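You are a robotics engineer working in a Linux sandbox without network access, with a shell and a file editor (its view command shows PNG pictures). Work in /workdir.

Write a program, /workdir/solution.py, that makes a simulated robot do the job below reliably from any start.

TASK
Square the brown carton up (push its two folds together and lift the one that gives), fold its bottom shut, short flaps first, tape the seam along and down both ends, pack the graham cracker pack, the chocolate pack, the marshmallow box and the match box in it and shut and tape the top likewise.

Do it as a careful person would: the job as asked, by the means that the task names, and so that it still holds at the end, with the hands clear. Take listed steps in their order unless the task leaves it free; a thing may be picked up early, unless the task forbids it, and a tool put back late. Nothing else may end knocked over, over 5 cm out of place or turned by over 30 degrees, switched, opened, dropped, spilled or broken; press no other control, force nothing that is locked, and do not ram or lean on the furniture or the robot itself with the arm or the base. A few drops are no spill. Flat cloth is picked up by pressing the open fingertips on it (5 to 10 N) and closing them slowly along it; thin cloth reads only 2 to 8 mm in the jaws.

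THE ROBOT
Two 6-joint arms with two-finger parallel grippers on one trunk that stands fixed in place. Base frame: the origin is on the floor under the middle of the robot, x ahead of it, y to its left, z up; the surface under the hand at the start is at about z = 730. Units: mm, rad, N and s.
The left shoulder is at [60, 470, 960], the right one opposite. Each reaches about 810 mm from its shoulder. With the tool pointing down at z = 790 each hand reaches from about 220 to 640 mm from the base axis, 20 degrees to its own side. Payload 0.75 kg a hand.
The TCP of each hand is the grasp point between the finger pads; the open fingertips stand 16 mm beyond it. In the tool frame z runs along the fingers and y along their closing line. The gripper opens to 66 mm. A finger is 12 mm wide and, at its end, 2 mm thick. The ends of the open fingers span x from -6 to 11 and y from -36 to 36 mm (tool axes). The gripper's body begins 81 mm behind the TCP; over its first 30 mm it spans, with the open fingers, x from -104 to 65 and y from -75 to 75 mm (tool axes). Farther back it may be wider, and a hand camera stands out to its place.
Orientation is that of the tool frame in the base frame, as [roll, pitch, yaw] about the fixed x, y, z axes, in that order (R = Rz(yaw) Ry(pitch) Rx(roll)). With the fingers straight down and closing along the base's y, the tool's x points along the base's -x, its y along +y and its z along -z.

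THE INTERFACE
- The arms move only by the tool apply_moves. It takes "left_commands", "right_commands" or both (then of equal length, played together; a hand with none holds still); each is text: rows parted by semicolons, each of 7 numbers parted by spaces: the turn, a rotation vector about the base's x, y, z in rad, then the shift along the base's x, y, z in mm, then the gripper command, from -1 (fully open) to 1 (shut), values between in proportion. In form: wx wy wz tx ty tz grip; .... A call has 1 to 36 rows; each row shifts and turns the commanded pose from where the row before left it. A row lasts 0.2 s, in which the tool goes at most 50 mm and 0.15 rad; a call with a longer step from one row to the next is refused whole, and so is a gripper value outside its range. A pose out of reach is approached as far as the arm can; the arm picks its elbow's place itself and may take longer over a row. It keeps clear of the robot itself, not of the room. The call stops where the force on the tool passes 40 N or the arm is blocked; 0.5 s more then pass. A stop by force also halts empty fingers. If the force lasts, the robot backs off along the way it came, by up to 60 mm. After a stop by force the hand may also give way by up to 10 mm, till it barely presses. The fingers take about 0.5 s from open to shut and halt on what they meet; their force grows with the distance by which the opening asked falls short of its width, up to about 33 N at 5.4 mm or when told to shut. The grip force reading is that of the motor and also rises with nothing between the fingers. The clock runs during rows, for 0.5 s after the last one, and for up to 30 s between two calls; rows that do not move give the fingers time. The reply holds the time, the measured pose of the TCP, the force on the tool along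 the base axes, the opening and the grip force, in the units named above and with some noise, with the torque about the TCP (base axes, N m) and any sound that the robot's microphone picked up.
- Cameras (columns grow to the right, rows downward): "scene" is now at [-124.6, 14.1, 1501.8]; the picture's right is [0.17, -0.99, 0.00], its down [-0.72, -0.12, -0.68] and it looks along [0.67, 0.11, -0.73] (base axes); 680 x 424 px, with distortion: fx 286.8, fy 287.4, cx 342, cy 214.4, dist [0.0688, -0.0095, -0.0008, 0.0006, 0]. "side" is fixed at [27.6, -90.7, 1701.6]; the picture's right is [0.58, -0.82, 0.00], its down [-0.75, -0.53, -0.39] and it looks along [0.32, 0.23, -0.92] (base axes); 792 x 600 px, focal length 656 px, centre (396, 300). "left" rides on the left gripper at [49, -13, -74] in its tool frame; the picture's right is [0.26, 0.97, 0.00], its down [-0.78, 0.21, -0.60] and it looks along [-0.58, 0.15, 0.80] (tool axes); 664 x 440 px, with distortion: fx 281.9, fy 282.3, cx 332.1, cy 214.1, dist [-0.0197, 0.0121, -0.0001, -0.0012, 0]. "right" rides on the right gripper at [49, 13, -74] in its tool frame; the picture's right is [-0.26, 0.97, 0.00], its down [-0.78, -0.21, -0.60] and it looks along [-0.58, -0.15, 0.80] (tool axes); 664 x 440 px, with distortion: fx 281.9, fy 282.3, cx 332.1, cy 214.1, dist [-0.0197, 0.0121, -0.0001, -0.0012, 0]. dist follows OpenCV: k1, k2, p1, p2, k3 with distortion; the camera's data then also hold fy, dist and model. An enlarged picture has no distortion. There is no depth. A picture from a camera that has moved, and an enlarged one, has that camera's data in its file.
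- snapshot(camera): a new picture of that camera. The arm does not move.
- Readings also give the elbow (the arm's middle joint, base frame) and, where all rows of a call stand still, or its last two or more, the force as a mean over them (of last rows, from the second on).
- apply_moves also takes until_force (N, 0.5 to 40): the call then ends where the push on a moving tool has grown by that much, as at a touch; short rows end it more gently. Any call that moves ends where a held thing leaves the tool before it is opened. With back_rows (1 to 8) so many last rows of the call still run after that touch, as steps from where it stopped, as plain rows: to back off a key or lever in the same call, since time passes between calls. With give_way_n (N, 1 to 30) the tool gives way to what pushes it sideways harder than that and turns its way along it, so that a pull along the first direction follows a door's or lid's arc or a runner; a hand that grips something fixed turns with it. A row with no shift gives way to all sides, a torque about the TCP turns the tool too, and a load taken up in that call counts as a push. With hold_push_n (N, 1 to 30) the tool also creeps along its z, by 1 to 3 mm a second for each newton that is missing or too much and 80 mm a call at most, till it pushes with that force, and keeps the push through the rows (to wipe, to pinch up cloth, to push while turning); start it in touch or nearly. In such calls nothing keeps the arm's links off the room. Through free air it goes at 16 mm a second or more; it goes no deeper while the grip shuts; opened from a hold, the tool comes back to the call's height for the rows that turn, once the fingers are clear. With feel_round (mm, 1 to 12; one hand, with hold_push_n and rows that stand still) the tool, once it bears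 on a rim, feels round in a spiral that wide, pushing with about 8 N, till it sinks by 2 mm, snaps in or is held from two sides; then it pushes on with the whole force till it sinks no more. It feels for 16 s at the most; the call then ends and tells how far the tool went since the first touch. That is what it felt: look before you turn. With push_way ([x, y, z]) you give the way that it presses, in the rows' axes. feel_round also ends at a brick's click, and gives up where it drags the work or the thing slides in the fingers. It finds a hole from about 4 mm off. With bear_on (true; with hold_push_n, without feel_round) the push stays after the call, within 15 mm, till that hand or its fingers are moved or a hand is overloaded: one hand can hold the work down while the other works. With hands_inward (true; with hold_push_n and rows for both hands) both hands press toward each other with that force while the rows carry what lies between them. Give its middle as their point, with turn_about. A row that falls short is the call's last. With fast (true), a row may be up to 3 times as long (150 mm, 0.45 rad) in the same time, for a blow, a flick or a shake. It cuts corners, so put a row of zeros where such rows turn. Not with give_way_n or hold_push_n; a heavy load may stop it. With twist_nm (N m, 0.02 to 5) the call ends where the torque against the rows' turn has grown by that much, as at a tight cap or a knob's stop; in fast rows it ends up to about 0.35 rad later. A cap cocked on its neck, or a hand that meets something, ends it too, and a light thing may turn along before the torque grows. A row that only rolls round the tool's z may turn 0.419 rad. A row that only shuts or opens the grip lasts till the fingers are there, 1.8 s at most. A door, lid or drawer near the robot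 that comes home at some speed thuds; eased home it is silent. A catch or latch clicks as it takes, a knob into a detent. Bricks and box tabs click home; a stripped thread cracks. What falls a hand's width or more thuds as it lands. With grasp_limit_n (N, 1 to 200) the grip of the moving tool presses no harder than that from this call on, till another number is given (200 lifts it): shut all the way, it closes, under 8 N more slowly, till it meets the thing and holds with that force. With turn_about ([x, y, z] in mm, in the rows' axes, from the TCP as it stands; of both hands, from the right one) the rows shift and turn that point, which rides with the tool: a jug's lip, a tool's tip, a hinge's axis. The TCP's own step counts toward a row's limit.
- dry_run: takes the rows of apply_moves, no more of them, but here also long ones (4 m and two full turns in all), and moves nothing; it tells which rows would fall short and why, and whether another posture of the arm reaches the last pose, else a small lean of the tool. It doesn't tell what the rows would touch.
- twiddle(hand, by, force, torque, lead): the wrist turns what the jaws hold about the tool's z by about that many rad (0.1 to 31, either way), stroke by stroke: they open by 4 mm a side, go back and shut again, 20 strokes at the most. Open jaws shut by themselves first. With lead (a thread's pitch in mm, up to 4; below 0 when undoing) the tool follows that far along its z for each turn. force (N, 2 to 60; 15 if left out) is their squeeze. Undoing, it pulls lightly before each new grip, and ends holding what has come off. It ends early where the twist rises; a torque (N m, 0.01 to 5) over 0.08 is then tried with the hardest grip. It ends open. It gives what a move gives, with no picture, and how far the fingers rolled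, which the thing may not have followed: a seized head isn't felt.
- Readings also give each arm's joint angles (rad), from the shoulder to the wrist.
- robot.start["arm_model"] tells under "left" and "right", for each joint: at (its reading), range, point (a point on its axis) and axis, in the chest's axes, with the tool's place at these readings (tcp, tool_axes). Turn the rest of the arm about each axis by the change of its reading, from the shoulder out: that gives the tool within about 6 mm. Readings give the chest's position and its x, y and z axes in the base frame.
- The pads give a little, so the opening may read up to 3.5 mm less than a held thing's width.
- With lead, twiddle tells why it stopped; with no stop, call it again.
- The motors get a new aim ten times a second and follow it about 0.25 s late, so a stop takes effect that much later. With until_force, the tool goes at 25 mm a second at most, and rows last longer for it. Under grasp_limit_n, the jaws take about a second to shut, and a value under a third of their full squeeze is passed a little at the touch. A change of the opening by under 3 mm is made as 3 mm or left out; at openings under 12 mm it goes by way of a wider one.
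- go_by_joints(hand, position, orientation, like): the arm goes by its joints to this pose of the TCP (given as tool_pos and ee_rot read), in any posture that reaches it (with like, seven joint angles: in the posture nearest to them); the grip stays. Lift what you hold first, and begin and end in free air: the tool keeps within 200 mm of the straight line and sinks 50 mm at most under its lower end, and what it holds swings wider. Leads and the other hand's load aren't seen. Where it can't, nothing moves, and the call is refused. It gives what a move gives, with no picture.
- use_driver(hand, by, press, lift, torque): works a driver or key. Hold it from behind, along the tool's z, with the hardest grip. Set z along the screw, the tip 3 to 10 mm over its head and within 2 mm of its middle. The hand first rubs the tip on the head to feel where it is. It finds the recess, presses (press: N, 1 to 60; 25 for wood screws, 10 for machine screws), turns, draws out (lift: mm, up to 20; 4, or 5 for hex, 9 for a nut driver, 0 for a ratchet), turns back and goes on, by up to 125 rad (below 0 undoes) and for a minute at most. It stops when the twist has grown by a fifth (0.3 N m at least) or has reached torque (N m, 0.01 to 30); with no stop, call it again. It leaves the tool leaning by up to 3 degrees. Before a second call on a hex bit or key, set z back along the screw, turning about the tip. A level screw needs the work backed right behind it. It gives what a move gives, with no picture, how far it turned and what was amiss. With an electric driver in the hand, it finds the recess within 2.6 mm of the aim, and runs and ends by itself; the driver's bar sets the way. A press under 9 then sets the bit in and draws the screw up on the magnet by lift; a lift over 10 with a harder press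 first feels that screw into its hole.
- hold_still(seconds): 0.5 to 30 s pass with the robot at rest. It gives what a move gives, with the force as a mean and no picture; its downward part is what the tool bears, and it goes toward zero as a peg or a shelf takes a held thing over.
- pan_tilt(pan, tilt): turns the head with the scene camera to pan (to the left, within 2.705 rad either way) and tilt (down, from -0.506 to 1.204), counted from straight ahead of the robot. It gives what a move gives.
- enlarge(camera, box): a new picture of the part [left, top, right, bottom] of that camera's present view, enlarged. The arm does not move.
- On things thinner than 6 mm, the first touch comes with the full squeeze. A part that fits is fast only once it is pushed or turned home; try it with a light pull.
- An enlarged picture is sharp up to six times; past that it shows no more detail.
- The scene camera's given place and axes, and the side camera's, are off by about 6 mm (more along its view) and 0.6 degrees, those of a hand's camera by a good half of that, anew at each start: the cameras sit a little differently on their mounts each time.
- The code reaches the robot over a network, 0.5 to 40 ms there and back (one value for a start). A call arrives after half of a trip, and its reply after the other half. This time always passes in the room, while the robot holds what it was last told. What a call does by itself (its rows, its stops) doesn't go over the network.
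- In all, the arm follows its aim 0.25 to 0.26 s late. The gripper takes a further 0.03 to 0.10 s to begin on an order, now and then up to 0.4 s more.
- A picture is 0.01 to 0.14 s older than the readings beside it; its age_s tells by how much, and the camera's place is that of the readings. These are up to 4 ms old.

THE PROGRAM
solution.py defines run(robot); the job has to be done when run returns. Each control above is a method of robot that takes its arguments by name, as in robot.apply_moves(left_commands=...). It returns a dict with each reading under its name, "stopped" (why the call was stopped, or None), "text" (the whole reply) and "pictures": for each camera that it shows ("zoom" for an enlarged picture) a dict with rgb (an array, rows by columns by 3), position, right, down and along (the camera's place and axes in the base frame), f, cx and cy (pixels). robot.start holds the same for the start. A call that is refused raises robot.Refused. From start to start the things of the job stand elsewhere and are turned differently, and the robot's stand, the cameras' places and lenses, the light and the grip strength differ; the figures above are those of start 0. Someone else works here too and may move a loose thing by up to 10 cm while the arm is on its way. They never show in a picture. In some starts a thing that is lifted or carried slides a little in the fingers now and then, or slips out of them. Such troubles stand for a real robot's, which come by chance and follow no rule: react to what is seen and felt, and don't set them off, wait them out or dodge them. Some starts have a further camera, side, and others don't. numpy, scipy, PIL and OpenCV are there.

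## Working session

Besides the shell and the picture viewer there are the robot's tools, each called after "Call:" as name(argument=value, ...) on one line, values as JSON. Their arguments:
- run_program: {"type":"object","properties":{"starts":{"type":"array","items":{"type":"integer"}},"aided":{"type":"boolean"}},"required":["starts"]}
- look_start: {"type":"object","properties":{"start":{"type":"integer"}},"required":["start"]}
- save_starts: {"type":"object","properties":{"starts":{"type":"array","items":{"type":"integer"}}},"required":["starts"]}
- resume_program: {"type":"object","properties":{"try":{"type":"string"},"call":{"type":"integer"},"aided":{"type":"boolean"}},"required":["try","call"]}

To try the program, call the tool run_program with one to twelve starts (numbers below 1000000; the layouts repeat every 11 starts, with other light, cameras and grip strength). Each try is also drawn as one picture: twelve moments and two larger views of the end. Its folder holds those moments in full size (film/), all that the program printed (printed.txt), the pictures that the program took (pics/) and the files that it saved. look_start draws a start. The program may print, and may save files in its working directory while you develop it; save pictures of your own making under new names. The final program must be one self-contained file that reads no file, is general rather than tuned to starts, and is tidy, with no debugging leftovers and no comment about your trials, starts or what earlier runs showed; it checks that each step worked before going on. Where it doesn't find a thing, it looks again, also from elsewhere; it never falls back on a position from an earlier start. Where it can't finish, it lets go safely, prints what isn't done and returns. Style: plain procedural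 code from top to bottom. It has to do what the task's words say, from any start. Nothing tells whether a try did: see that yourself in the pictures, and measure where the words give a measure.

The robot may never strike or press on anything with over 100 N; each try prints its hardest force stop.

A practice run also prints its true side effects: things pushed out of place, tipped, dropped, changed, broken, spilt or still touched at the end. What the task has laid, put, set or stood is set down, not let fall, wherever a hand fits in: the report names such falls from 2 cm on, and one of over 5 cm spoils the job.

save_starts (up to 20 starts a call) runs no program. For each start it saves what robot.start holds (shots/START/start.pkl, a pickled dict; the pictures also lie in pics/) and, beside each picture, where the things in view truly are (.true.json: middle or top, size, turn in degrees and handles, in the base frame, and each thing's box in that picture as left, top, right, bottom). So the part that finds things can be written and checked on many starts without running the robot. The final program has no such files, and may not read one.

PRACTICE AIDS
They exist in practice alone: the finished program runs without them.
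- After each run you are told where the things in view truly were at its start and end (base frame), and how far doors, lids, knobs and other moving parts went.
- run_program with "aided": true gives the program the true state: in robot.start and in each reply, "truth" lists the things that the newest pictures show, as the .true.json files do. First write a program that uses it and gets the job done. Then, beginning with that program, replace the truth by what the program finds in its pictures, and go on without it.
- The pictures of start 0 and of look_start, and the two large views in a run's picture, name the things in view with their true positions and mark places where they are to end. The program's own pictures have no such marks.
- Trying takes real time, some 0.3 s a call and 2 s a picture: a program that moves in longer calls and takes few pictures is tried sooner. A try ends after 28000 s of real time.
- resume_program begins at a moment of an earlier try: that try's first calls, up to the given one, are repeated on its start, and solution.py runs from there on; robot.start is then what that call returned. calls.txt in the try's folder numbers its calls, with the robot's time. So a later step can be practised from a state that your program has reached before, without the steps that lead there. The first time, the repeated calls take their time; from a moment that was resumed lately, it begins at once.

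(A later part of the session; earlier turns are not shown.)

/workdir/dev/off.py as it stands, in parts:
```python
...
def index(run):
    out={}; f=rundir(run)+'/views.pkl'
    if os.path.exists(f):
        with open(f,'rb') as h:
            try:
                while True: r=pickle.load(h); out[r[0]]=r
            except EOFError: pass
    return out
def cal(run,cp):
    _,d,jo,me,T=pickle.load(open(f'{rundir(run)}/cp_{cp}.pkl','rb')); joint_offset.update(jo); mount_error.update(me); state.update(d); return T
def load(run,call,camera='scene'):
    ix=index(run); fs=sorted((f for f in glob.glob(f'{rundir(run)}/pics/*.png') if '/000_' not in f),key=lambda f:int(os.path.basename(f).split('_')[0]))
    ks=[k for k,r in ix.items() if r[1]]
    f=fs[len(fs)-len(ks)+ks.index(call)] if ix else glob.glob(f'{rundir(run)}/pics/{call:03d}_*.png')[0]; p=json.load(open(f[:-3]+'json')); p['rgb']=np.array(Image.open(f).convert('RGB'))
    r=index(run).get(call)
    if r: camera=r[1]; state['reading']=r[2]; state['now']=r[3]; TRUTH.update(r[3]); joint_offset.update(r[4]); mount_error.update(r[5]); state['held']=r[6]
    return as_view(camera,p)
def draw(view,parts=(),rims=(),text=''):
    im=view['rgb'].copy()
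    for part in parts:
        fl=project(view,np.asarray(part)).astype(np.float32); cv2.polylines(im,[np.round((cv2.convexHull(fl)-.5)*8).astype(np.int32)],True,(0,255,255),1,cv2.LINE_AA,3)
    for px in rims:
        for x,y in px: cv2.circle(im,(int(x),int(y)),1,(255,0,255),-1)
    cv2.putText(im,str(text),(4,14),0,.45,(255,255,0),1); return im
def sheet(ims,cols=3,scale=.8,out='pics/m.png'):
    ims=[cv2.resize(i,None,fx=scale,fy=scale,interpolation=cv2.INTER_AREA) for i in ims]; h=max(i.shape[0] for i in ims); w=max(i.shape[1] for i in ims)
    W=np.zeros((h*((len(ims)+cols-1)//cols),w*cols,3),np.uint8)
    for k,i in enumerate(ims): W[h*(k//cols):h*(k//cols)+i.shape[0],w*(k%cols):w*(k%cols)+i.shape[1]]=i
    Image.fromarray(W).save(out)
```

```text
truly, parts that move: brown carton front bottom flap turns from 90 (shut) to 0 (open) degrees: 0 at the start, 0 to 90.3 on the way, 90.3 at the end; brown carton left bottom flap turns from 90 (shut) to 0 (open) degrees: 0 at the start, 0 to 143.5 on the way, 90 at the end; brown carton left wall turns from 90 (shut) to 0 (open) degrees: 2 at the start, 2 to 135 on the way, 90 at the end; brown carton back bottom flap turns from 90 (shut) to 0 (open) degrees: 0 at the start, -14.6 to 90.3 on the way, 90.3 at the end; brown carton back wall turns from 90 (shut) to 0 (open) degrees: 178 at the start, 45 to 178 on the way, 90 at the end; brown carton right bottom flap turns from 90 (shut) to 0 (open) degrees: -0 at the start, -0 to 142.8 on the way, 90 at the end; brown carton left top flap turns from 90 (shut) to 0 (open) degrees: 0 at the start, 0 to 0 on the way, 0 at the end; brown carton front top flap turns from 90 (shut) to 0 (open) degrees: 0 at the start, -3.1 to 2.9 on the way, -3.1 at the end

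start 47: the program ran to its end; ended at 776 s after 459 calls; force stops 0; side effects: campfire box back bottom is still touched; campfire box front bottom is still touched; picture: runs/108_start47/film.png
truly, at the start (base frame, mm): brown carton middle [389.0, -9.0, 732.0], turned -66.0 degrees; graham cracker pack middle [323.0, 296.0, 750.0], turned -99.0 degrees; brown carton inside top [348.0, -27.0, 813.0], turned -66.0 degrees; chocolate pack middle [413.0, 215.0, 743.0], turned -90.0 degrees; marshmallow box middle [534.0, 270.0, 751.0], turned -111.0 degrees; match box middle [585.0, 124.0, 743.0], turned 83.0 degrees; brown carton front bottom flap middle [305.0, -46.0, 732.0], turned to 0.0 degrees (shut 90.0, open 0.0); brown carton left bottom flap middle [295.0, -12.0, 738.0], turned to 0.0 degrees (shut 90.0, open 0.0); brown carton left wall middle [374.0, 23.0, 738.0], turned to 2.0 degrees (shut 90.0, open 0.0); brown carton back bottom flap middle [371.0, -192.0, 741.0], turned to 0.0 degrees (shut 90.0, open 0.0); brown carton back wall middle [454.0, -155.0, 741.0], turned to 178.0 degrees (shut 90.0, open 0.0); brown carton left top flap middle [454.0, 59.0, 738.0], turned to 0.0 degrees (shut 90.0, open 0.0); brown carton front top flap middle [472.0, 29.0, 732.0], turned to 0.0 degrees (shut 90.0, open 0.0); brown carton back top flap middle [538.0, -117.0, 741.0], turned to 0.0 degrees (shut 90.0, open 0.0); red tape gun middle [582.0, -378.0, 759.0], turned 32.0 degrees
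truly, at the end (base frame, mm): brown carton middle [390.0, -43.0, 861.0], turned 169.0 degrees; graham cracker pack middle [323.0, 296.0, 750.0], turned -99.0 degrees; brown carton inside top [375.0, -124.0, 906.0], turned 169.0 degrees; chocolate pack middle [424.0, 235.0, 743.0], turned -89.0 degrees; marshmallow box middle [534.0, 270.0, 751.0], turned -111.0 degrees; match box middle [461.0, 374.0, 743.0], turned 91.0 degrees; brown carton right bottom flap middle [300.0, -110.0, 908.0], turned to 90.0 degrees (shut 90.0, open 0.0); brown carton front bottom flap middle [383.0, -83.0, 912.0], turned to 90.3 degrees (shut 90.0, open 0.0); brown carton back bottom flap middle [366.0, -164.0, 912.0], turned to 90.3 degrees (shut 90.0, open 0.0); brown carton right wall middle [260.0, -102.0, 861.0], turned to 89.6 degrees (shut 90.0, open 0.0); brown carton back wall middle [359.0, -204.0, 861.0], turned to 90.4 degrees (shut 90.0, open 0.0); brown carton left bottom flap middle [449.0, -138.0, 908.0], turned to 90.0 degrees (shut 90.0, open 0.0); brown carton right top flap middle [260.0, -102.0, 774.0], turned to 0.0 degrees (shut 90.0, open 0.0); brown carton front top flap middle [391.0, -40.0, 770.0], turned to -4.1 degrees (shut 90.0, open 0.0); brown carton left wall middle [489.0, -145.0, 861.0], turned to 89.6 degrees (shut 90.0, open 0.0); brown carton back top flap middle [359.0, -200.0, 770.0], turned to 4.9 degrees (shut 90.0, open 0.0)
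truly, parts that move: brown carton front bottom flap turns from 90 (shut) to 0 (open) degrees: 0 at the start, 0 to 90.3 on the way, 90.3 at the end; brown carton left bottom flap turns from 90 (shut) to 0 (open) degrees: 0 at the start, 0 to 144.5 on the way, 90 at the end; brown carton left wall turns from 90 (shut) to 0 (open) degrees: 2 at the start, 2 to 135 on the way, 89.6 at the end; brown carton back bottom flap turns from 90 (shut) to 0 (open) degrees: 0 at the start, -13.8 to 90.3 on the way, 90.3 at the end; brown carton back wall turns from 90 (shut) to 0 (open) degrees: 178 at the start, 45 to 178 on the way, 90.4 at the end; brown carton left top flap turns from 90 (shut) to 0 (open) degrees: 0 at the start, 0 to 0 on the way, 0 at the end; brown carton front top flap turns from 90 (shut) to 0 (open) degrees: 0 at the start, -4.2 to 2.1 on the way, -4.1 at the end; brown carton back top flap turns from 90 (shut) to 0 (open) degrees: 0 at the start, -1.5 to 4.9 on the way, 4.9 at the end

start 59: the program ran to its end; ended at 798 s after 461 calls; force stops 0; side effects: campfire box back bottom is still touched; campfire box front bottom is still touched; picture: runs/108_start59/film.png
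truly, at the start (base frame, mm): brown carton middle [400.0, -4.0, 732.0], turned -88.0 degrees; graham cracker pack middle [306.0, 280.0, 750.0], turned -117.0 degrees; brown carton inside top [355.0, -5.0, 813.0], turned -88.0 degrees; chocolate pack middle [407.0, 206.0, 743.0], turned -97.0 degrees; marshmallow box middle [530.0, 290.0, 751.0], turned 20.0 degrees; match box middle [576.0, 170.0, 743.0], turned 37.0 degrees; brown carton left bottom flap middle [311.0, 28.0, 738.0], turned to 0.0 degrees (shut 90.0, open 0.0); brown carton front bottom flap middle [309.0, -7.0, 732.0], turned to 0.0 degrees (shut 90.0, open 0.0); brown carton left wall middle [399.0, 31.0, 738.0], turned to 2.0 degrees (shut 90.0, open 0.0); brown carton back bottom flap middle [315.0, -167.0, 741.0], turned to 0.0 degrees (shut 90.0, open 0.0); brown carton back wall middle [406.0, -163.0, 741.0], turned to 178.0 degrees (shut 90.0, open 0.0); brown carton left top flap middle [486.0, 35.0, 738.0], turned to 0.0 degrees (shut 90.0, open 0.0); brown carton front top flap middle [491.0, 0.0, 732.0], turned to 0.0 degrees (shut 90.0, open 0.0); brown carton back top flap middle [498.0, -160.0, 741.0], turned to 0.0 degrees (shut 90.0, open 0.0)
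truly, at the end (base frame, mm): brown carton middle [383.0, -45.0, 861.0], turned 168.0 degrees; graham cracker pack middle [306.0, 280.0, 750.0], turned -117.0 degrees; brown carton inside top [366.0, -125.0, 906.0], turned 168.0 degrees; chocolate pack middle [415.0, 229.0, 743.0], turned -90.0 degrees; marshmallow box middle [528.0, 296.0, 751.0], turned 20.0 degrees; match box middle [557.0, 215.0, 743.0], turned 0.0 degrees; brown carton right bottom flap middle [290.0, -110.0, 908.0], turned to 90.2 degrees (shut 90.0, open 0.0); brown carton front bottom flap middle [375.0, -85.0, 912.0], turned to 90.3 degrees (shut 90.0, open 0.0); brown carton back bottom flap middle [355.0, -165.0, 912.0], turned to 90.3 degrees (shut 90.0, open 0.0); brown carton right wall middle [250.0, -101.0, 861.0], turned to 88.6 degrees (shut 90.0, open 0.0); brown carton back wall middle [346.0, -205.0, 861.0], turned to 91.4 degrees (shut 90.0, open 0.0); brown carton left bottom flap middle [439.0, -140.0, 908.0], turned to 90.2 degrees (shut 90.0, open 0.0); brown carton right top flap middle [250.0, -101.0, 774.0], turned to -0.0 degrees (shut 90.0, open 0.0); brown carton left wall middle [479.0, -149.0, 861.0], turned to 88.6 degrees (shut 90.0, open 0.0); brown carton front top flap middle [384.0, -43.0, 770.0], turned to -3.0 degrees (shut 90.0, open 0.0); brown carton back top flap middle [347.0, -201.0, 770.0], turned to 4.8 degrees (shut 90.0, open 0.0)
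truly, parts that move: brown carton left bottom flap turns from 90 (shut) to 0 (open) degrees: 0 at the start, 0 to 144.1 on the way, 90.2 at the end; brown carton front bottom flap turns from 90 (shut) to 0 (open) degrees: 0 at the start, 0 to 90.3 on the way, 90.3 at the end; brown carton left wall turns from 90 (shut) to 0 (open) degrees: 2 at the start, 2 to 135 on the way, 88.6 at the end; brown carton back bottom flap turns from 90 (shut) to 0 (open) degrees: 0 at the start, -14.4 to 90.3 on the way, 90.3 at the end; brown carton back wall turns from 90 (shut) to 0 (open) degrees: 178 at the start, 45 to 178 on the way, 91.4 at the end; brown carton left top flap turns from 90 (shut) to 0 (open) degrees: 0 at the start, 0 to 0 on the way, 0 at the end; brown carton front top flap turns from 90 (shut) to 0 (open) degrees: 0 at the start, -4.8 to 1.9 on the way, -3 at the end; brown carton back top flap turns from 90 (shut) to 0 (open) degrees: 0 at the start, -1.9 to 5 on the way, 4.8 at the end

start 49: the program ran to its end; ended at 679 s after 399 calls; force stops 0; side effects: campfire box back bottom is still touched; campfire box front bottom is still touched; picture: runs/108_start49/film.png
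truly, at the start (base frame, mm): brown carton middle [420.0, 32.0, 732.0], turned -80.0 degrees; graham cracker pack middle [233.0, 279.0, 750.0], turned -79.0 degrees; brown carton inside top [376.0, 24.0, 813.0], turned -80.0 degrees; chocolate pack middle [334.0, 307.0, 743.0], turned -88.0 degrees; marshmallow box middle [490.0, 386.0, 751.0], turned -136.0 degrees; match box middle [454.0, 224.0, 743.0], turned 7.0 degrees; brown carton front bottom flap middle [330.0, 15.0, 732.0], turned to 0.0 degrees (shut 90.0, open 0.0); brown carton left bottom flap middle [328.0, 51.0, 738.0], turned to 0.0 degrees (shut 90.0, open 0.0); brown carton back bottom flap middle [359.0, -142.0, 741.0], turned to 0.0 degrees (shut 90.0, open 0.0); brown carton left wall middle [414.0, 66.0, 738.0], turned to 2.0 degrees (shut 90.0, open 0.0); brown carton back wall middle [449.0, -125.0, 741.0], turned to 178.0 degrees (shut 90.0, open 0.0); brown carton left top flap middle [500.0, 82.0, 738.0], turned to 0.0 degrees (shut 90.0, open 0.0); brown carton front top flap middle [510.0, 49.0, 732.0], turned to 0.0 degrees (shut 90.0, open 0.0); brown carton back top flap middle [539.0, -109.0, 741.0], turned to 0.0 degrees (shut 90.0, open 0.0)
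truly, at the end (base frame, mm): brown carton middle [392.0, -38.0, 861.0], turned 169.0 degrees; graham cracker pack middle [279.0, 451.0, 750.0], turned -90.0 degrees; brown carton inside top [376.0, -119.0, 906.0], turned 169.0 degrees; chocolate pack middle [334.0, 307.0, 743.0], turned -88.0 degrees; marshmallow box middle [490.0, 386.0, 751.0], turned -136.0 degrees; match box middle [454.0, 224.0, 743.0], turned 7.0 degrees; brown carton right bottom flap middle [302.0, -104.0, 908.0], turned to 90.0 degrees (shut 90.0, open 0.0); brown carton front bottom flap middle [384.0, -78.0, 912.0], turned to 90.3 degrees (shut 90.0, open 0.0); brown carton back bottom flap middle [370.0, -159.0, 912.0], turned to 90.3 degrees (shut 90.0, open 0.0); brown carton right wall middle [262.0, -96.0, 861.0], turned to 90.3 degrees (shut 90.0, open 0.0); brown carton back wall middle [362.0, -199.0, 861.0], turned to 89.7 degrees (shut 90.0, open 0.0); brown carton left bottom flap middle [452.0, -134.0, 908.0], turned to 90.0 degrees (shut 90.0, open 0.0); brown carton right top flap middle [262.0, -96.0, 774.0], turned to -0.0 degrees (shut 90.0, open 0.0); brown carton left wall middle [492.0, -141.0, 861.0], turned to 90.3 degrees (shut 90.0, open 0.0); brown carton front top flap middle [392.0, -37.0, 770.0], turned to -2.4 degrees (shut 90.0, open 0.0); brown carton back top flap middle [362.0, -196.0, 770.0], turned to 4.8 degrees (shut 90.0, open 0.0)
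truly, parts that move: brown carton front bottom flap turns from 90 (shut) to 0 (open) degrees: 0 at the start, 0 to 90.3 on the way, 90.3 at the end; brown carton left bottom flap turns from 90 (shut) to 0 (open) degrees: 0 at the start, 0 to 143.7 on the way, 90 at the end; brown carton back bottom flap turns from 90 (shut) to 0 (open) degrees: 0 at the start, -13.9 to 90.3 on the way, 90.3 at the end; brown carton left wall turns from 90 (shut) to 0 (open) degrees: 2 at the start, 2 to 135 on the way, 90.3 at the end; brown carton back wall turns from 90 (shut) to 0 (open) degrees: 178 at the start, 45 to 178 on the way, 89.7 at the end; brown carton left top flap turns from 90 (shut) to 0 (open) degrees: 0 at the start, 0 to 0 on the way, 0 at the end; brown carton front top flap turns from 90 (shut) to 0 (open) degrees: 0 at the start, -4.6 to 2.9 on the way, -2.4 at the end; brown carton back top flap turns from 90 (shut) to 0 (open) degrees: 0 at the start, -0.5 to 6.7 on the way, 4.8 at the end

start 61: the program ran to its end; ended at 762 s after 438 calls; force stops 0; side effects: campfire box back bottom is still touched; campfire box front bottom is still touched; picture: runs/108_start61/film.png
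truly, at the start (base frame, mm): brown carton middle [388.0, 40.0, 732.0], turned -88.0 degrees; graham cracker pack middle [253.0, 255.0, 750.0], turned -87.0 degrees; brown carton inside top [344.0, 39.0, 813.0], turned -88.0 degrees; chocolate pack middle [344.0, 247.0, 743.0], turned -94.0 degrees; marshmallow box middle [470.0, 338.0, 751.0], turned -94.0 degrees; match box middle [576.0, 254.0, 743.0], turned 98.0 degrees; brown carton back wall middle [393.0, -120.0, 741.0], turned to 178.0 degrees (shut 90.0, open 0.0); brown carton back bottom flap middle [302.0, -122.0, 741.0], turned to 0.0 degrees (shut 90.0, open 0.0); brown carton front bottom flap middle [297.0, 38.0, 732.0], turned to 0.0 degrees (shut 90.0, open 0.0); brown carton left wall middle [387.0, 75.0, 738.0], turned to 2.0 degrees (shut 90.0, open 0.0); brown carton left bottom flap middle [300.0, 73.0, 738.0], turned to 0.0 degrees (shut 90.0, open 0.0); brown carton back top flap middle [484.0, -117.0, 741.0], turned to 0.0 degrees (shut 90.0, open 0.0); brown carton front top flap middle [480.0, 43.0, 732.0], turned to 0.0 degrees (shut 90.0, open 0.0); brown carton left top flap middle [475.0, 78.0, 738.0], turned to 0.0 degrees (shut 90.0, open 0.0); red tape gun middle [417.0, -351.0, 759.0], turned 33.0 degrees; leaflet middle [698.0, -171.0, 863.0], turned -89.0 degrees
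truly, at the end (base frame, mm): brown carton middle [382.0, -49.0, 861.0], turned 168.0 degrees; graham cracker pack middle [269.0, 295.0, 750.0], turned -86.0 degrees; brown carton inside top [365.0, -129.0, 906.0], turned 168.0 degrees; chocolate pack middle [344.0, 247.0, 743.0], turned -94.0 degrees; marshmallow box middle [470.0, 338.0, 751.0], turned -94.0 degrees; match box middle [576.0, 254.0, 743.0], turned 98.0 degrees; brown carton right bottom flap middle [291.0, -113.0, 908.0], turned to 90.0 degrees (shut 90.0, open 0.0); brown carton front bottom flap middle [373.0, -89.0, 912.0], turned to 90.3 degrees (shut 90.0, open 0.0); brown carton back bottom flap middle [357.0, -169.0, 912.0], turned to 90.2 degrees (shut 90.0, open 0.0); brown carton right wall middle [251.0, -105.0, 861.0], turned to 90.0 degrees (shut 90.0, open 0.0); brown carton back wall middle [349.0, -209.0, 861.0], turned to 90.0 degrees (shut 90.0, open 0.0); brown carton left bottom flap middle [440.0, -144.0, 908.0], turned to 90.0 degrees (shut 90.0, open 0.0); brown carton right top flap middle [251.0, -105.0, 774.0], turned to -0.0 degrees (shut 90.0, open 0.0); brown carton left wall middle [480.0, -152.0, 861.0], turned to 90.0 degrees (shut 90.0, open 0.0); brown carton front top flap middle [382.0, -46.0, 770.0], turned to -4.0 degrees (shut 90.0, open 0.0); brown carton back top flap middle [350.0, -204.0, 770.0], turned to 6.6 degrees (shut 90.0, open 0.0)
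truly, parts that move: brown carton back wall turns from 90 (shut) to 0 (open) degrees: 178 at the start, 45 to 178 on the way, 90 at the end; brown carton back bottom flap turns from 90 (shut) to 0 (open) degrees: 0 at the start, -13.7 to 90.3 on the way, 90.2 at the end; brown carton front bottom flap turns from 90 (shut) to 0 (open) degrees: 0 at the start, 0 to 90.3 on the way, 90.3 at the end; brown carton left wall turns from 90 (shut) to 0 (open) degrees: 2 at the start, 2 to 135 on the way, 90 at the end; brown carton left bottom flap turns from 90 (shut) to 0 (open) degrees: 0 at the start, 0 to 144.2 on the way, 90 at the end; brown carton back top flap turns from 90 (shut) to 0 (open) degrees: 0 at the start, -1.5 to 7.4 on the way, 6.6 at the end; brown carton front top flap turns from 90 (shut) to 0 (open) degrees: 0 at the start, -4.9 to 1.7 on the way, -4 at the end; brown carton left top flap turns from 90 (shut) to 0 (open) degrees: 0 at the start, 0 to 0 on the way, 0 at the end
Trying again, as a thing is not where it was.

start 62: the program ran to its end; ended at 753 s after 427 calls; force stops 0; side effects: campfire box back bottom is still touched; campfire box front bottom is still touched; picture: runs/108_start62/film.png
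truly, at the start (base frame, mm): brown carton middle [434.0, 16.0, 732.0], turned -99.0 degrees; graham cracker pack middle [288.0, 284.0, 750.0], turned -83.0 degrees; brown carton inside top [390.0, 23.0, 813.0], turned -99.0 degrees; chocolate pack middle [395.0, 224.0, 743.0], turned -94.0 degrees; marshmallow box middle [477.0, 292.0, 751.0], turned 84.0 degrees; match box middle [597.0, 215.0, 743.0], turned 84.0 degrees; brown carton back bottom flap middle [318.0, -127.0, 741.0], turned to 0.0 degrees (shut 90.0, open 0.0); brown carton front bottom flap middle [343.0, 31.0, 732.0], turned to 0.0 degrees (shut 90.0, open 0.0); brown carton left bottom flap middle [353.0, 65.0, 738.0], turned to 0.0 degrees (shut 90.0, open 0.0); brown carton back wall middle [408.0, -142.0, 741.0], turned to 178.0 degrees (shut 90.0, open 0.0); brown carton left wall middle [439.0, 51.0, 738.0], turned to 2.0 degrees (shut 90.0, open 0.0); brown carton right bottom flap middle [316.0, -162.0, 735.0], turned to -0.0 degrees (shut 90.0, open 0.0); brown carton back top flap middle [498.0, -156.0, 741.0], turned to 0.0 degrees (shut 90.0, open 0.0); brown carton front top flap middle [524.0, 2.0, 732.0], turned to 0.0 degrees (shut 90.0, open 0.0); brown carton left top flap middle [525.0, 37.0, 738.0], turned to 0.0 degrees (shut 90.0, open 0.0)
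truly, at the end (base frame, mm): brown carton middle [381.0, -47.0, 861.0], turned 168.0 degrees; graham cracker pack middle [288.0, 284.0, 750.0], turned -83.0 degrees; brown carton inside top [365.0, -127.0, 906.0], turned 168.0 degrees; chocolate pack middle [395.0, 224.0, 743.0], turned -94.0 degrees; marshmallow box middle [477.0, 292.0, 751.0], turned 84.0 degrees; match box middle [594.0, 308.0, 743.0], turned 91.0 degrees; brown carton right bottom flap middle [291.0, -112.0, 908.0], turned to 90.0 degrees (shut 90.0, open 0.0); brown carton front bottom flap middle [373.0, -87.0, 912.0], turned to 90.3 degrees (shut 90.0, open 0.0); brown carton back bottom flap middle [358.0, -168.0, 912.0], turned to 90.2 degrees (shut 90.0, open 0.0); brown carton right wall middle [251.0, -104.0, 861.0], turned to 90.5 degrees (shut 90.0, open 0.0); brown carton back wall middle [350.0, -208.0, 861.0], turned to 89.5 degrees (shut 90.0, open 0.0); brown carton left bottom flap middle [440.0, -143.0, 908.0], turned to 90.0 degrees (shut 90.0, open 0.0); brown carton right top flap middle [251.0, -104.0, 774.0], turned to 0.0 degrees (shut 90.0, open 0.0); brown carton left wall middle [480.0, -151.0, 861.0], turned to 90.5 degrees (shut 90.0, open 0.0); brown carton front top flap middle [381.0, -46.0, 770.0], turned to -2.5 degrees (shut 90.0, open 0.0); brown carton back top flap middle [350.0, -205.0, 770.0], turned to 3.8 degrees (shut 90.0, open 0.0)
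truly, parts that move: brown carton back bottom flap turns from 90 (shut) to 0 (open) degrees: 0 at the start, -15 to 90.3 on the way, 90.2 at the end; brown carton front bottom flap turns from 90 (shut) to 0 (open) degrees: 0 at the start, -1 to 90.3 on the way, 90.3 at the end; brown carton left bottom flap turns from 90 (shut) to 0 (open) degrees: 0 at the start, 0 to 143.8 on the way, 90 at the end; brown carton back wall turns from 90 (shut) to 0 (open) degrees: 178 at the start, 45 to 178 on the way, 89.5 at the end; brown carton left wall turns from 90 (shut) to 0 (open) degrees: 2 at the start, 2 to 135 on the way, 90.5 at the end; brown carton right bottom flap turns from 90 (shut) to 0 (open) degrees: -0 at the start, -0 to 142.3 on the way, 90 at the end; brown carton back top flap turns from 90 (shut) to 0 (open) degrees: 0 at the start, -1.5 to 3.9 on the way, 3.8 at the end; brown carton front top flap turns from 90 (shut) to 0 (open) degrees: 0 at the start, -2.6 to 2.8 on the way, -2.5 at the end

start 63: the program ran to its end; ended at 713 s after 391 calls; force stops 0; side effects: campfire box back bottom is still touched; campfire box front bottom is still touched; picture: runs/108_start63/film.png
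truly, at the start (base frame, mm): brown carton middle [370.0, 19.0, 732.0], turned -68.0 degrees; graham cracker pack middle [284.0, 259.0, 750.0], turned -86.0 degrees; brown carton inside top [329.0, 2.0, 813.0], turned -68.0 degrees; chocolate pack middle [372.0, 323.0, 743.0], turned -87.0 degrees; marshmallow box middle [504.0, 303.0, 751.0], turned -97.0 degrees; match box middle [601.0, 321.0, 743.0], turned -47.0 degrees; brown carton left bottom flap middle [276.0, 18.0, 738.0], turned to 0.0 degrees (shut 90.0, open 0.0); brown carton front bottom flap middle [286.0, -16.0, 732.0], turned to 0.0 degrees (shut 90.0, open 0.0); brown carton left wall middle [357.0, 51.0, 738.0], turned to 2.0 degrees (shut 90.0, open 0.0); brown carton back bottom flap middle [347.0, -164.0, 741.0], turned to 0.0 degrees (shut 90.0, open 0.0); brown carton left top flap middle [438.0, 85.0, 738.0], turned to 0.0 degrees (shut 90.0, open 0.0); brown carton front top flap middle [455.0, 54.0, 732.0], turned to 0.0 degrees (shut 90.0, open 0.0); brown carton back wall middle [431.0, -129.0, 741.0], turned to 178.0 degrees (shut 90.0, open 0.0); brown carton back top flap middle [516.0, -94.0, 741.0], turned to 0.0 degrees (shut 90.0, open 0.0)
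truly, at the end (base frame, mm): brown carton middle [381.0, -46.0, 861.0], turned 168.0 degrees; graham cracker pack middle [284.0, 259.0, 750.0], turned -86.0 degrees; brown carton inside top [363.0, -126.0, 906.0], turned 168.0 degrees; chocolate pack middle [372.0, 323.0, 743.0], turned -87.0 degrees; marshmallow box middle [504.0, 303.0, 751.0], turned -97.0 degrees; match box middle [601.0, 321.0, 743.0], turned -47.0 degrees; brown carton right bottom flap middle [289.0, -110.0, 908.0], turned to 90.0 degrees (shut 90.0, open 0.0); brown carton front bottom flap middle [372.0, -86.0, 912.0], turned to 90.3 degrees (shut 90.0, open 0.0); brown carton back bottom flap middle [354.0, -166.0, 912.0], turned to 90.3 degrees (shut 90.0, open 0.0); brown carton right wall middle [249.0, -101.0, 861.0], turned to 89.9 degrees (shut 90.0, open 0.0); brown carton back wall middle [345.0, -206.0, 861.0], turned to 90.1 degrees (shut 90.0, open 0.0); brown carton left bottom flap middle [437.0, -142.0, 908.0], turned to 90.0 degrees (shut 90.0, open 0.0); brown carton right top flap middle [249.0, -101.0, 774.0], turned to -0.0 degrees (shut 90.0, open 0.0); brown carton left wall middle [477.0, -151.0, 861.0], turned to 89.9 degrees (shut 90.0, open 0.0); brown carton front top flap middle [381.0, -44.0, 770.0], turned to -2.9 degrees (shut 90.0, open 0.0); brown carton back top flap middle [346.0, -202.0, 770.0], turned to 4.9 degrees (shut 90.0, open 0.0)
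truly, parts that move: brown carton left bottom flap turns from 90 (shut) to 0 (open) degrees: 0 at the start, 0 to 144 on the way, 90 at the end; brown carton front bottom flap turns from 90 (shut) to 0 (open) degrees: 0 at the start, 0 to 90.3 on the way, 90.3 at the end; brown carton left wall turns from 90 (shut) to 0 (open) degrees: 2 at the start, 2 to 135 on the way, 89.9 at the end; brown carton back bottom flap turns from 90 (shut) to 0 (open) degrees: 0 at the start, -14.3 to 90.3 on the way, 90.3 at the end; brown carton left top flap turns from 90 (shut) to 0 (open) degrees: 0 at the start, 0 to 0 on the way, 0 at the end; brown carton front top flap turns from 90 (shut) to 0 (open) degrees: 0 at the start, -3.8 to 2.7 on the way, -2.9 at the end; brown carton back wall turns from 90 (shut) to 0 (open) degrees: 178 at the start, 45 to 178 on the way, 90.1 at the end; brown carton back top flap turns from 90 (shut) to 0 (open) degrees: 0 at the start, -2 to 5.2 on the way, 4.9 at the end

start 64: the program ran to its end; ended at 750 s after 429 calls; force stops 0; side effects: campfire box back bottom is still touched; campfire box front bottom is still touched; picture: runs/108_start64/film.png
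truly, at the start (base frame, mm): brown carton middle [338.0, 14.0, 732.0], turned -93.0 degrees; graham cracker pack middle [296.0, 313.0, 750.0], turned 79.0 degrees; brown carton inside top [294.0, 17.0, 813.0], turned -93.0 degrees; chocolate pack middle [377.0, 244.0, 743.0], turned -89.0 degrees; marshmallow box middle [545.0, 270.0, 751.0], turned -63.0 degrees; match box middle [540.0, 73.0, 743.0], turned 76.0 degrees; brown carton left wall middle [340.0, 49.0, 738.0], turned to 2.0 degrees (shut 90.0, open 0.0); brown carton back wall middle [329.0, -146.0, 741.0], turned to 178.0 degrees (shut 90.0, open 0.0); brown carton front top flap middle [430.0, 9.0, 732.0], turned to 0.0 degrees (shut 90.0, open 0.0); brown carton left top flap middle [428.0, 44.0, 738.0], turned to 0.0 degrees (shut 90.0, open 0.0); brown carton back top flap middle [420.0, -151.0, 741.0], turned to 0.0 degrees (shut 90.0, open 0.0); brown carton left bottom flap middle [253.0, 54.0, 738.0], turned to 0.0 degrees (shut 90.0, open 0.0); brown carton front bottom flap middle [247.0, 19.0, 732.0], turned to 0.0 degrees (shut 90.0, open 0.0); brown carton back bottom flap middle [238.0, -140.0, 741.0], turned to 0.0 degrees (shut 90.0, open 0.0); leaflet middle [708.0, -164.0, 863.0], turned -90.0 degrees
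truly, at the end (base frame, mm): brown carton middle [383.0, -49.0, 861.0], turned 168.0 degrees; graham cracker pack middle [296.0, 313.0, 750.0], turned 79.0 degrees; brown carton inside top [365.0, -129.0, 906.0], turned 168.0 degrees; chocolate pack middle [377.0, 244.0, 743.0], turned -89.0 degrees; marshmallow box middle [545.0, 270.0, 751.0], turned -63.0 degrees; match box middle [484.0, 370.0, 743.0], turned 0.0 degrees; brown carton right bottom flap middle [289.0, -113.0, 908.0], turned to 90.0 degrees (shut 90.0, open 0.0); brown carton front bottom flap middle [374.0, -88.0, 912.0], turned to 90.3 degrees (shut 90.0, open 0.0); brown carton back bottom flap middle [354.0, -168.0, 912.0], turned to 90.3 degrees (shut 90.0, open 0.0); brown carton right wall middle [250.0, -104.0, 861.0], turned to 88.9 degrees (shut 90.0, open 0.0); brown carton back wall middle [345.0, -208.0, 861.0], turned to 91.1 degrees (shut 90.0, open 0.0); brown carton left bottom flap middle [438.0, -144.0, 908.0], turned to 90.0 degrees (shut 90.0, open 0.0); brown carton right top flap middle [250.0, -103.0, 774.0], turned to -0.0 degrees (shut 90.0, open 0.0); brown carton left wall middle [478.0, -153.0, 861.0], turned to 88.9 degrees (shut 90.0, open 0.0); brown carton front top flap middle [383.0, -46.0, 770.0], turned to -3.3 degrees (shut 90.0, open 0.0); brown carton back top flap middle [346.0, -204.0, 770.0], turned to 5.7 degrees (shut 90.0, open 0.0)
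truly, parts that move: brown carton left wall turns from 90 (shut) to 0 (open) degrees: 2 at the start, 2 to 135 on the way, 88.9 at the end; brown carton back wall turns from 90 (shut) to 0 (open) degrees: 178 at the start, 45 to 178 on the way, 91.1 at the end; brown carton front top flap turns from 90 (shut) to 0 (open) degrees: 0 at the start, -6 to 2.4 on the way, -3.3 at the end; brown carton left top flap turns from 90 (shut) to 0 (open) degrees: 0 at the start, 0 to 0 on the way, 0 at the end; brown carton back top flap turns from 90 (shut) to 0 (open) degrees: 0 at the start, -1.7 to 7.3 on the way, 5.7 at the end; brown carton left bottom flap turns from 90 (shut) to 0 (open) degrees: 0 at the start, 0 to 143.7 on the way, 90 at the end; brown carton front bottom flap turns from 90 (shut) to 0 (open) degrees: 0 at the start, 0 to 90.3 on the way, 90.3 at the end; brown carton back bottom flap turns from 90 (shut) to 0 (open) degrees: 0 at the start, -14.3 to 90.3 on the way, 90.3 at the end

start 65: the program ran to its end; ended at 802 s after 442 calls; force stops 0; side effects: campfire box back bottom is still touched; campfire box front bottom is still touched; picture: runs/108_start65/film.png
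truly, at the start (base frame, mm): brown carton middle [460.0, 10.0, 732.0], turned -90.0 degrees; graham cracker pack middle [320.0, 268.0, 750.0], turned 77.0 degrees; brown carton inside top [415.0, 10.0, 813.0], turned -90.0 degrees; chocolate pack middle [426.0, 298.0, 743.0], turned 97.0 degrees; marshmallow box middle [516.0, 245.0, 751.0], turned -89.0 degrees; match box middle [670.0, 260.0, 743.0], turned 36.0 degrees; brown carton left bottom flap middle [373.0, 45.0, 738.0], turned to 0.0 degrees (shut 90.0, open 0.0); brown carton front bottom flap middle [369.0, 10.0, 732.0], turned to 0.0 degrees (shut 90.0, open 0.0); brown carton back bottom flap middle [369.0, -150.0, 741.0], turned to 0.0 degrees (shut 90.0, open 0.0); brown carton left wall middle [460.0, 45.0, 738.0], turned to 2.0 degrees (shut 90.0, open 0.0); brown carton back wall middle [460.0, -150.0, 741.0], turned to 178.0 degrees (shut 90.0, open 0.0); brown carton left top flap middle [547.0, 45.0, 738.0], turned to 0.0 degrees (shut 90.0, open 0.0); brown carton front top flap middle [551.0, 10.0, 732.0], turned to 0.0 degrees (shut 90.0, open 0.0); brown carton back top flap middle [551.0, -150.0, 741.0], turned to 0.0 degrees (shut 90.0, open 0.0)
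truly, at the end (base frame, mm): brown carton middle [394.0, -51.0, 861.0], turned 167.0 degrees; graham cracker pack middle [320.0, 268.0, 750.0], turned 77.0 degrees; brown carton inside top [376.0, -131.0, 906.0], turned 167.0 degrees; chocolate pack middle [426.0, 298.0, 743.0], turned 97.0 degrees; marshmallow box middle [516.0, 245.0, 751.0], turned -89.0 degrees; match box middle [606.0, 364.0, 743.0], turned -2.0 degrees; brown carton right bottom flap middle [301.0, -114.0, 908.0], turned to 90.0 degrees (shut 90.0, open 0.0); brown carton front bottom flap middle [385.0, -91.0, 912.0], turned to 90.3 degrees (shut 90.0, open 0.0); brown carton back bottom flap middle [366.0, -171.0, 912.0], turned to 90.3 degrees (shut 90.0, open 0.0); brown carton right wall middle [262.0, -105.0, 861.0], turned to 90.0 degrees (shut 90.0, open 0.0); brown carton back wall middle [357.0, -211.0, 861.0], turned to 90.0 degrees (shut 90.0, open 0.0); brown carton left bottom flap middle [450.0, -149.0, 908.0], turned to 90.0 degrees (shut 90.0, open 0.0); brown carton right top flap middle [262.0, -105.0, 774.0], turned to -0.0 degrees (shut 90.0, open 0.0); brown carton left wall middle [489.0, -158.0, 861.0], turned to 90.0 degrees (shut 90.0, open 0.0); brown carton front top flap middle [395.0, -49.0, 770.0], turned to -3.1 degrees (shut 90.0, open 0.0); brown carton back top flap middle [358.0, -208.0, 770.0], turned to 4.8 degrees (shut 90.0, open 0.0)
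truly, parts that move: brown carton left bottom flap turns from 90 (shut) to 0 (open) degrees: 0 at the start, 0 to 144.3 on the way, 90 at the end; brown carton front bottom flap turns from 90 (shut) to 0 (open) degrees: 0 at the start, 0 to 90.3 on the way, 90.3 at the end; brown carton back bottom flap turns from 90 (shut) to 0 (open) degrees: 0 at the start, -13.7 to 90.3 on the way, 90.3 at the end; brown carton left wall turns from 90 (shut) to 0 (open) degrees: 2 at the start, 2 to 135 on the way, 90 at the end; brown carton back wall turns from 90 (shut) to 0 (open) degrees: 178 at the start, 45 to 178 on the way, 90 at the end; brown carton left top flap turns from 90 (shut) to 0 (open) degrees: 0 at the start, 0 to 0 on the way, 0 at the end; brown carton front top flap turns from 90 (shut) to 0 (open) degrees: 0 at the start, -4.4 to 2 on the way, -3.1 at the end; brown carton back top flap turns from 90 (shut) to 0 (open) degrees: 0 at the start, -1.7 to 5.3 on the way, 4.8 at the end
Trying again, as the carton is not in sight.

start 101: the program ran to its end; ended at 847 s after 517 calls; force stops 0; side effects: campfire box back bottom is still touched; campfire box front bottom is still touched; picture: runs/108_start101/film.png
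truly, at the start (base frame, mm): brown carton middle [439.0, -80.0, 732.0], turned -119.0 degrees; graham cracker pack middle [489.0, 311.0, 750.0], turned 13.0 degrees; brown carton inside top [400.0, -59.0, 813.0], turned -119.0 degrees; chocolate pack middle [403.0, 165.0, 743.0], turned -96.0 degrees; marshmallow box middle [642.0, 262.0, 751.0], turned 76.0 degrees; match box middle [525.0, 90.0, 743.0], turned -6.0 degrees; brown carton back bottom flap middle [283.0, -177.0, 741.0], turned to 0.0 degrees (shut 90.0, open 0.0); brown carton front bottom flap middle [359.0, -36.0, 732.0], turned to 0.0 degrees (shut 90.0, open 0.0); brown carton left bottom flap middle [379.0, -7.0, 738.0], turned to 0.0 degrees (shut 90.0, open 0.0); brown carton back wall middle [363.0, -221.0, 741.0], turned to 178.0 degrees (shut 90.0, open 0.0); brown carton left wall middle [456.0, -49.0, 738.0], turned to 2.0 degrees (shut 90.0, open 0.0); brown carton right bottom flap middle [269.0, -210.0, 735.0], turned to -0.0 degrees (shut 90.0, open 0.0); brown carton back top flap middle [443.0, -264.0, 741.0], turned to 0.0 degrees (shut 90.0, open 0.0); brown carton front top flap middle [519.0, -124.0, 732.0], turned to 0.0 degrees (shut 90.0, open 0.0); brown carton left top flap middle [533.0, -91.0, 738.0], turned to 0.0 degrees (shut 90.0, open 0.0); red tape gun middle [464.0, -404.0, 759.0], turned 14.0 degrees
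truly, at the end (base frame, mm): brown carton middle [382.0, -51.0, 861.0], turned 168.0 degrees; graham cracker pack middle [489.0, 311.0, 750.0], turned 13.0 degrees; brown carton inside top [365.0, -131.0, 906.0], turned 168.0 degrees; chocolate pack middle [381.0, 230.0, 743.0], turned -90.0 degrees; marshmallow box middle [613.0, 386.0, 751.0], turned 76.0 degrees; match box middle [542.0, 209.0, 743.0], turned 0.0 degrees; brown carton right bottom flap middle [289.0, -116.0, 908.0], turned to 90.0 degrees (shut 90.0, open 0.0); brown carton front bottom flap middle [374.0, -91.0, 912.0], turned to 90.3 degrees (shut 90.0, open 0.0); brown carton back bottom flap middle [353.0, -171.0, 912.0], turned to 90.3 degrees (shut 90.0, open 0.0); brown carton right wall middle [249.0, -107.0, 861.0], turned to 88.8 degrees (shut 90.0, open 0.0); brown carton back wall middle [345.0, -211.0, 861.0], turned to 91.2 degrees (shut 90.0, open 0.0); brown carton left bottom flap middle [438.0, -146.0, 908.0], turned to 90.0 degrees (shut 90.0, open 0.0); brown carton right top flap middle [249.0, -106.0, 774.0], turned to 0.0 degrees (shut 90.0, open 0.0); brown carton left wall middle [478.0, -156.0, 861.0], turned to 88.8 degrees (shut 90.0, open 0.0); brown carton front top flap middle [382.0, -49.0, 770.0], turned to -2.7 degrees (shut 90.0, open 0.0); brown carton back top flap middle [345.0, -208.0, 770.0], turned to 4.4 degrees (shut 90.0, open 0.0)
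truly, parts that move: brown carton back bottom flap turns from 90 (shut) to 0 (open) degrees: 0 at the start, -14.7 to 90.3 on the way, 90.3 at the end; brown carton front bottom flap turns from 90 (shut) to 0 (open) degrees: 0 at the start, 0 to 90.3 on the way, 90.3 at the end; brown carton left bottom flap turns from 90 (shut) to 0 (open) degrees: 0 at the start, 0 to 143.9 on the way, 90 at the end; brown carton back wall turns from 90 (shut) to 0 (open) degrees: 178 at the start, 45 to 178 on the way, 91.2 at the end; brown carton left wall turns from 90 (shut) to 0 (open) degrees: 2 at the start, 2 to 135 on the way, 88.8 at the end; brown carton right bottom flap turns from 90 (shut) to 0 (open) degrees: -0 at the start, -0 to 142.7 on the way, 90 at the end; brown carton back top flap turns from 90 (shut) to 0 (open) degrees: 0 at the start, -0.7 to 5 on the way, 4.4 at the end; brown carton front top flap turns from 90 (shut) to 0 (open) degrees: 0 at the start, -4.2 to 2.1 on the way, -2.7 at the end
```

```bash
cd /workdir; python3 dev/tapestat.py 108_; for d in runs/108_*; do echo $d; grep -E "TROUBLE|FAILED|STOP|DROP at|REST|before drop" $d/log.txt | cut -c1-170; done
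```

```text
08_101 dn s-1.2 p5 u y-1 z-8/-15 q-0.95 R2| s-3.0 d8r t y-3 z19/12 q-0.18 R3| t y-4 z17/12 q-0.81 R7| p0r d y-2 z-47/-66 q0.92 R1| 
08_110 dn s2.0 p2r u y-6 z-9/-7 q-0.82 R2| s1.5 d-1r t y-1 z9/12 q-0.17 R3| t y-1 z6/11 q-0.84 R8| p2r d y+5 z-50/-61 q0.89 R1| 
108_47 dn s-1.5 p6 u y-5 z-8/-6 q-1.14 R2| s-3.2 d2 t y-5 z12/12 q-0.11 R4| t y-8 z10/12 q-0.61 R8| p7r d y-5 z-33/-53 q0.96 R1| 
108_49 dn s-2.8 p7 u y-5 z-10/-8 q-0.85 R2| s-5.2 d2r t y-6 z13/12 q-0.17 R3| t y-0 z9/12 q-0.56 R7| p5r d y+1 z-40/-65 q1.01 R1| 
108_56 dn s2.8 p2r u y+0 z-6/-2 q-0.74 R2| s1.2 d-1r t y-0 z8/12 q-0.08 R3| t y-5 z6/11 q-0.68 R8| p4r d y-5 z-44/-56 q0.97 R1| 
108_57 dn s1.2 p3r u y+2 z-10/-7 q-0.85 R1| s-1.0 d-1r t y-1 z9/11 q-0.16 R3| t y-1 z6/11 q-0.78 R8| p4r d y+2 z-43/-61 q0.82 R1| 
108_59 dn s-1.2 p7 u y-6 z-10/-9 q-1.17 R2| s-2.2 d8 t y+8 z18/12 q-0.15 R4| t y+4 z15/11 q-0.59 R8| p3r d y-1 z-39/-61 q0.88 R1| 
108_61 dn s-1.0 p1r u y+2 z-5/-2 q-0.79 R1| s-2.0 d-1 t y-0 z8/11 q-0.13 R4| t y+3 z7/12 q-0.62 R8| p5r d y+3 z-40/-50 q0.88 R1| 
108_62 dn s1.5 p4 u y+3 z-10/-11 q-0.96 R2| s-0.2 d2r t y+4 z12/12 q-0.14 R3| t y+4 z10/11 q-0.69 R8| p3r d y+5 z-43/-56 q0.79 R1| 
108_63 dn s1.8 p7 u y-4 z-11/-11 q-1.12 R2| s-0.2 d2r t y-2 z12/12 q-0.23 R3| t y-4 z4/11 q-0.70 R7| p8r d y+3 z-34/-58 q1.16 R1| 
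108_64 dn s1.5 p2r u y+3 z-10/-8 q-0.87 R2| s-1.0 d-1 t y-0 z10/11 q-0.13 R4| t y-1 z7/12 q-0.69 R8| p4r d y-2 z-42/-56 q0.85 R1| 
108_65 dn s-1.0 p2r u y+2 z-11/-10 q-0.74 R2| s-3.8 d-1r t y+1 z11/11 q-0.18 R3| t y+3 z6/11 q-0.74 R8| p7r d y+4 z-38/-58 q1.01 R1| 
runs/108_start101
   STOP stopped in row 10 (right hand): the held thing left the tool; the commanded pose is now the measured one [[0.3, 0.28, 2.11, -0.68, 0.52, -1.51]]
DROP at row 1 of 53 True
    before drop read 320 -381 -154 p24 true None tq 0.07 gap 0.0
   REST None call 514
   REST None call 517
runs/108_start110
DROP at row 29 of 35 True
    before drop read 135 -86 28 p81 true None tq 0.23 gap 21.8
   REST None call 498
   REST None call 501
runs/108_start47
DROP at row 14 of 35 True
    before drop read 190 -216 -118 p67 true None tq 0.18 gap 21.7
   REST None call 456
   REST None call 459
runs/108_start49
   STOP stopped in row 29 (right hand): the held thing left the tool; the commanded pose is now the measured one [[0.05, -0.02, 1.75, 0.79, 1.08, -1.7]]
FAILED Trouble('the tape gun is not in sight') find_gun:822 < shove_gun:877 < take_gun:1425 < DROP:1920 < <module>:1
runs/108_start56
DROP at row 4 of 35 True
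    before drop read 270 -321 -168 p65 true None tq 0.15 gap 21.7
   STOP stopped in row 11 (right hand): the force on the tool passed its limit at 41 N (the readings are from after the stop); the commanded pose is now the measured one 
   REST None call 427
   REST None call 430
runs/108_start57
DROP at row 19 of 35 True
    before drop read 160 -189 -53 p76 true None tq 0.04 gap 21.6
   REST None call 506
   REST None call 509
runs/108_start59
DROP at row 35 of 36 True
    before drop read 120 -18 30 p81 true None tq 0.28 gap 21.7
   REST None call 458
   REST None call 461
runs/108_start61
   TROUBLE Trouble('a thing is not where it was') need:126 < take:857 < relay:992 < fetch:1007
DROP at row 15 of 35 True
    before drop read 186 -209 -105 p69 true None tq 0.17 gap 21.6
   REST None call 435
   REST None call 438
runs/108_start62
DROP at row 15 of 35 True
    before drop read 184 -208 -102 p69 true None tq 0.13 gap 21.8
   REST None call 424
   REST None call 427
runs/108_start63
DROP at row 9 of 35 True
    before drop read 235 -252 -153 p64 true None tq 0.21 gap 21.8
   REST None call 388
   REST None call 391
runs/108_start64
DROP at row 3 of 35 True
    before drop read 284 -325 -171 p65 true None tq 0.19 gap 21.7
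   REST None call 426
   REST None call 429
runs/108_start65
   TROUBLE Trouble('the carton is not in sight') find_tube:1040 < is_square:1046 < square:1138
DROP at row 29 of 35 True
    before drop read 127 -85 29 p81 true None tq 0.09 gap 21.7
   REST None call 439
   REST None call 442
```

```bash
cd /workdir && cat > /tmp/v2.py <<'E'
exec(open('/workdir/dev/off.py').read())
import re
ims=[]
for st in (64,56,63,47,61,62,57,110,65,59,101,49):
    run=f'108_start{st}/'; run=run[:-1]
    d=f'runs/{run}'
    rundir=lambda r,d=d:d
    cal(run,'tape_seam'); L=open(d+'/log.txt').read()
    m=re.findall(r'REST.*call (\d+)',L); ix=index(run)
    c=int(m[0]) if m else [k for k,r in ix.items() if r[1]=='scene'][-1]
    ims.append(draw(load(run,c),text=f'{st} '+''.join(re.findall(r'before drop read (.*) true',L))))
sheet(ims,3,.75)
E
python3 -W ignore /tmp/v2.py
```

```text
(no output)
```

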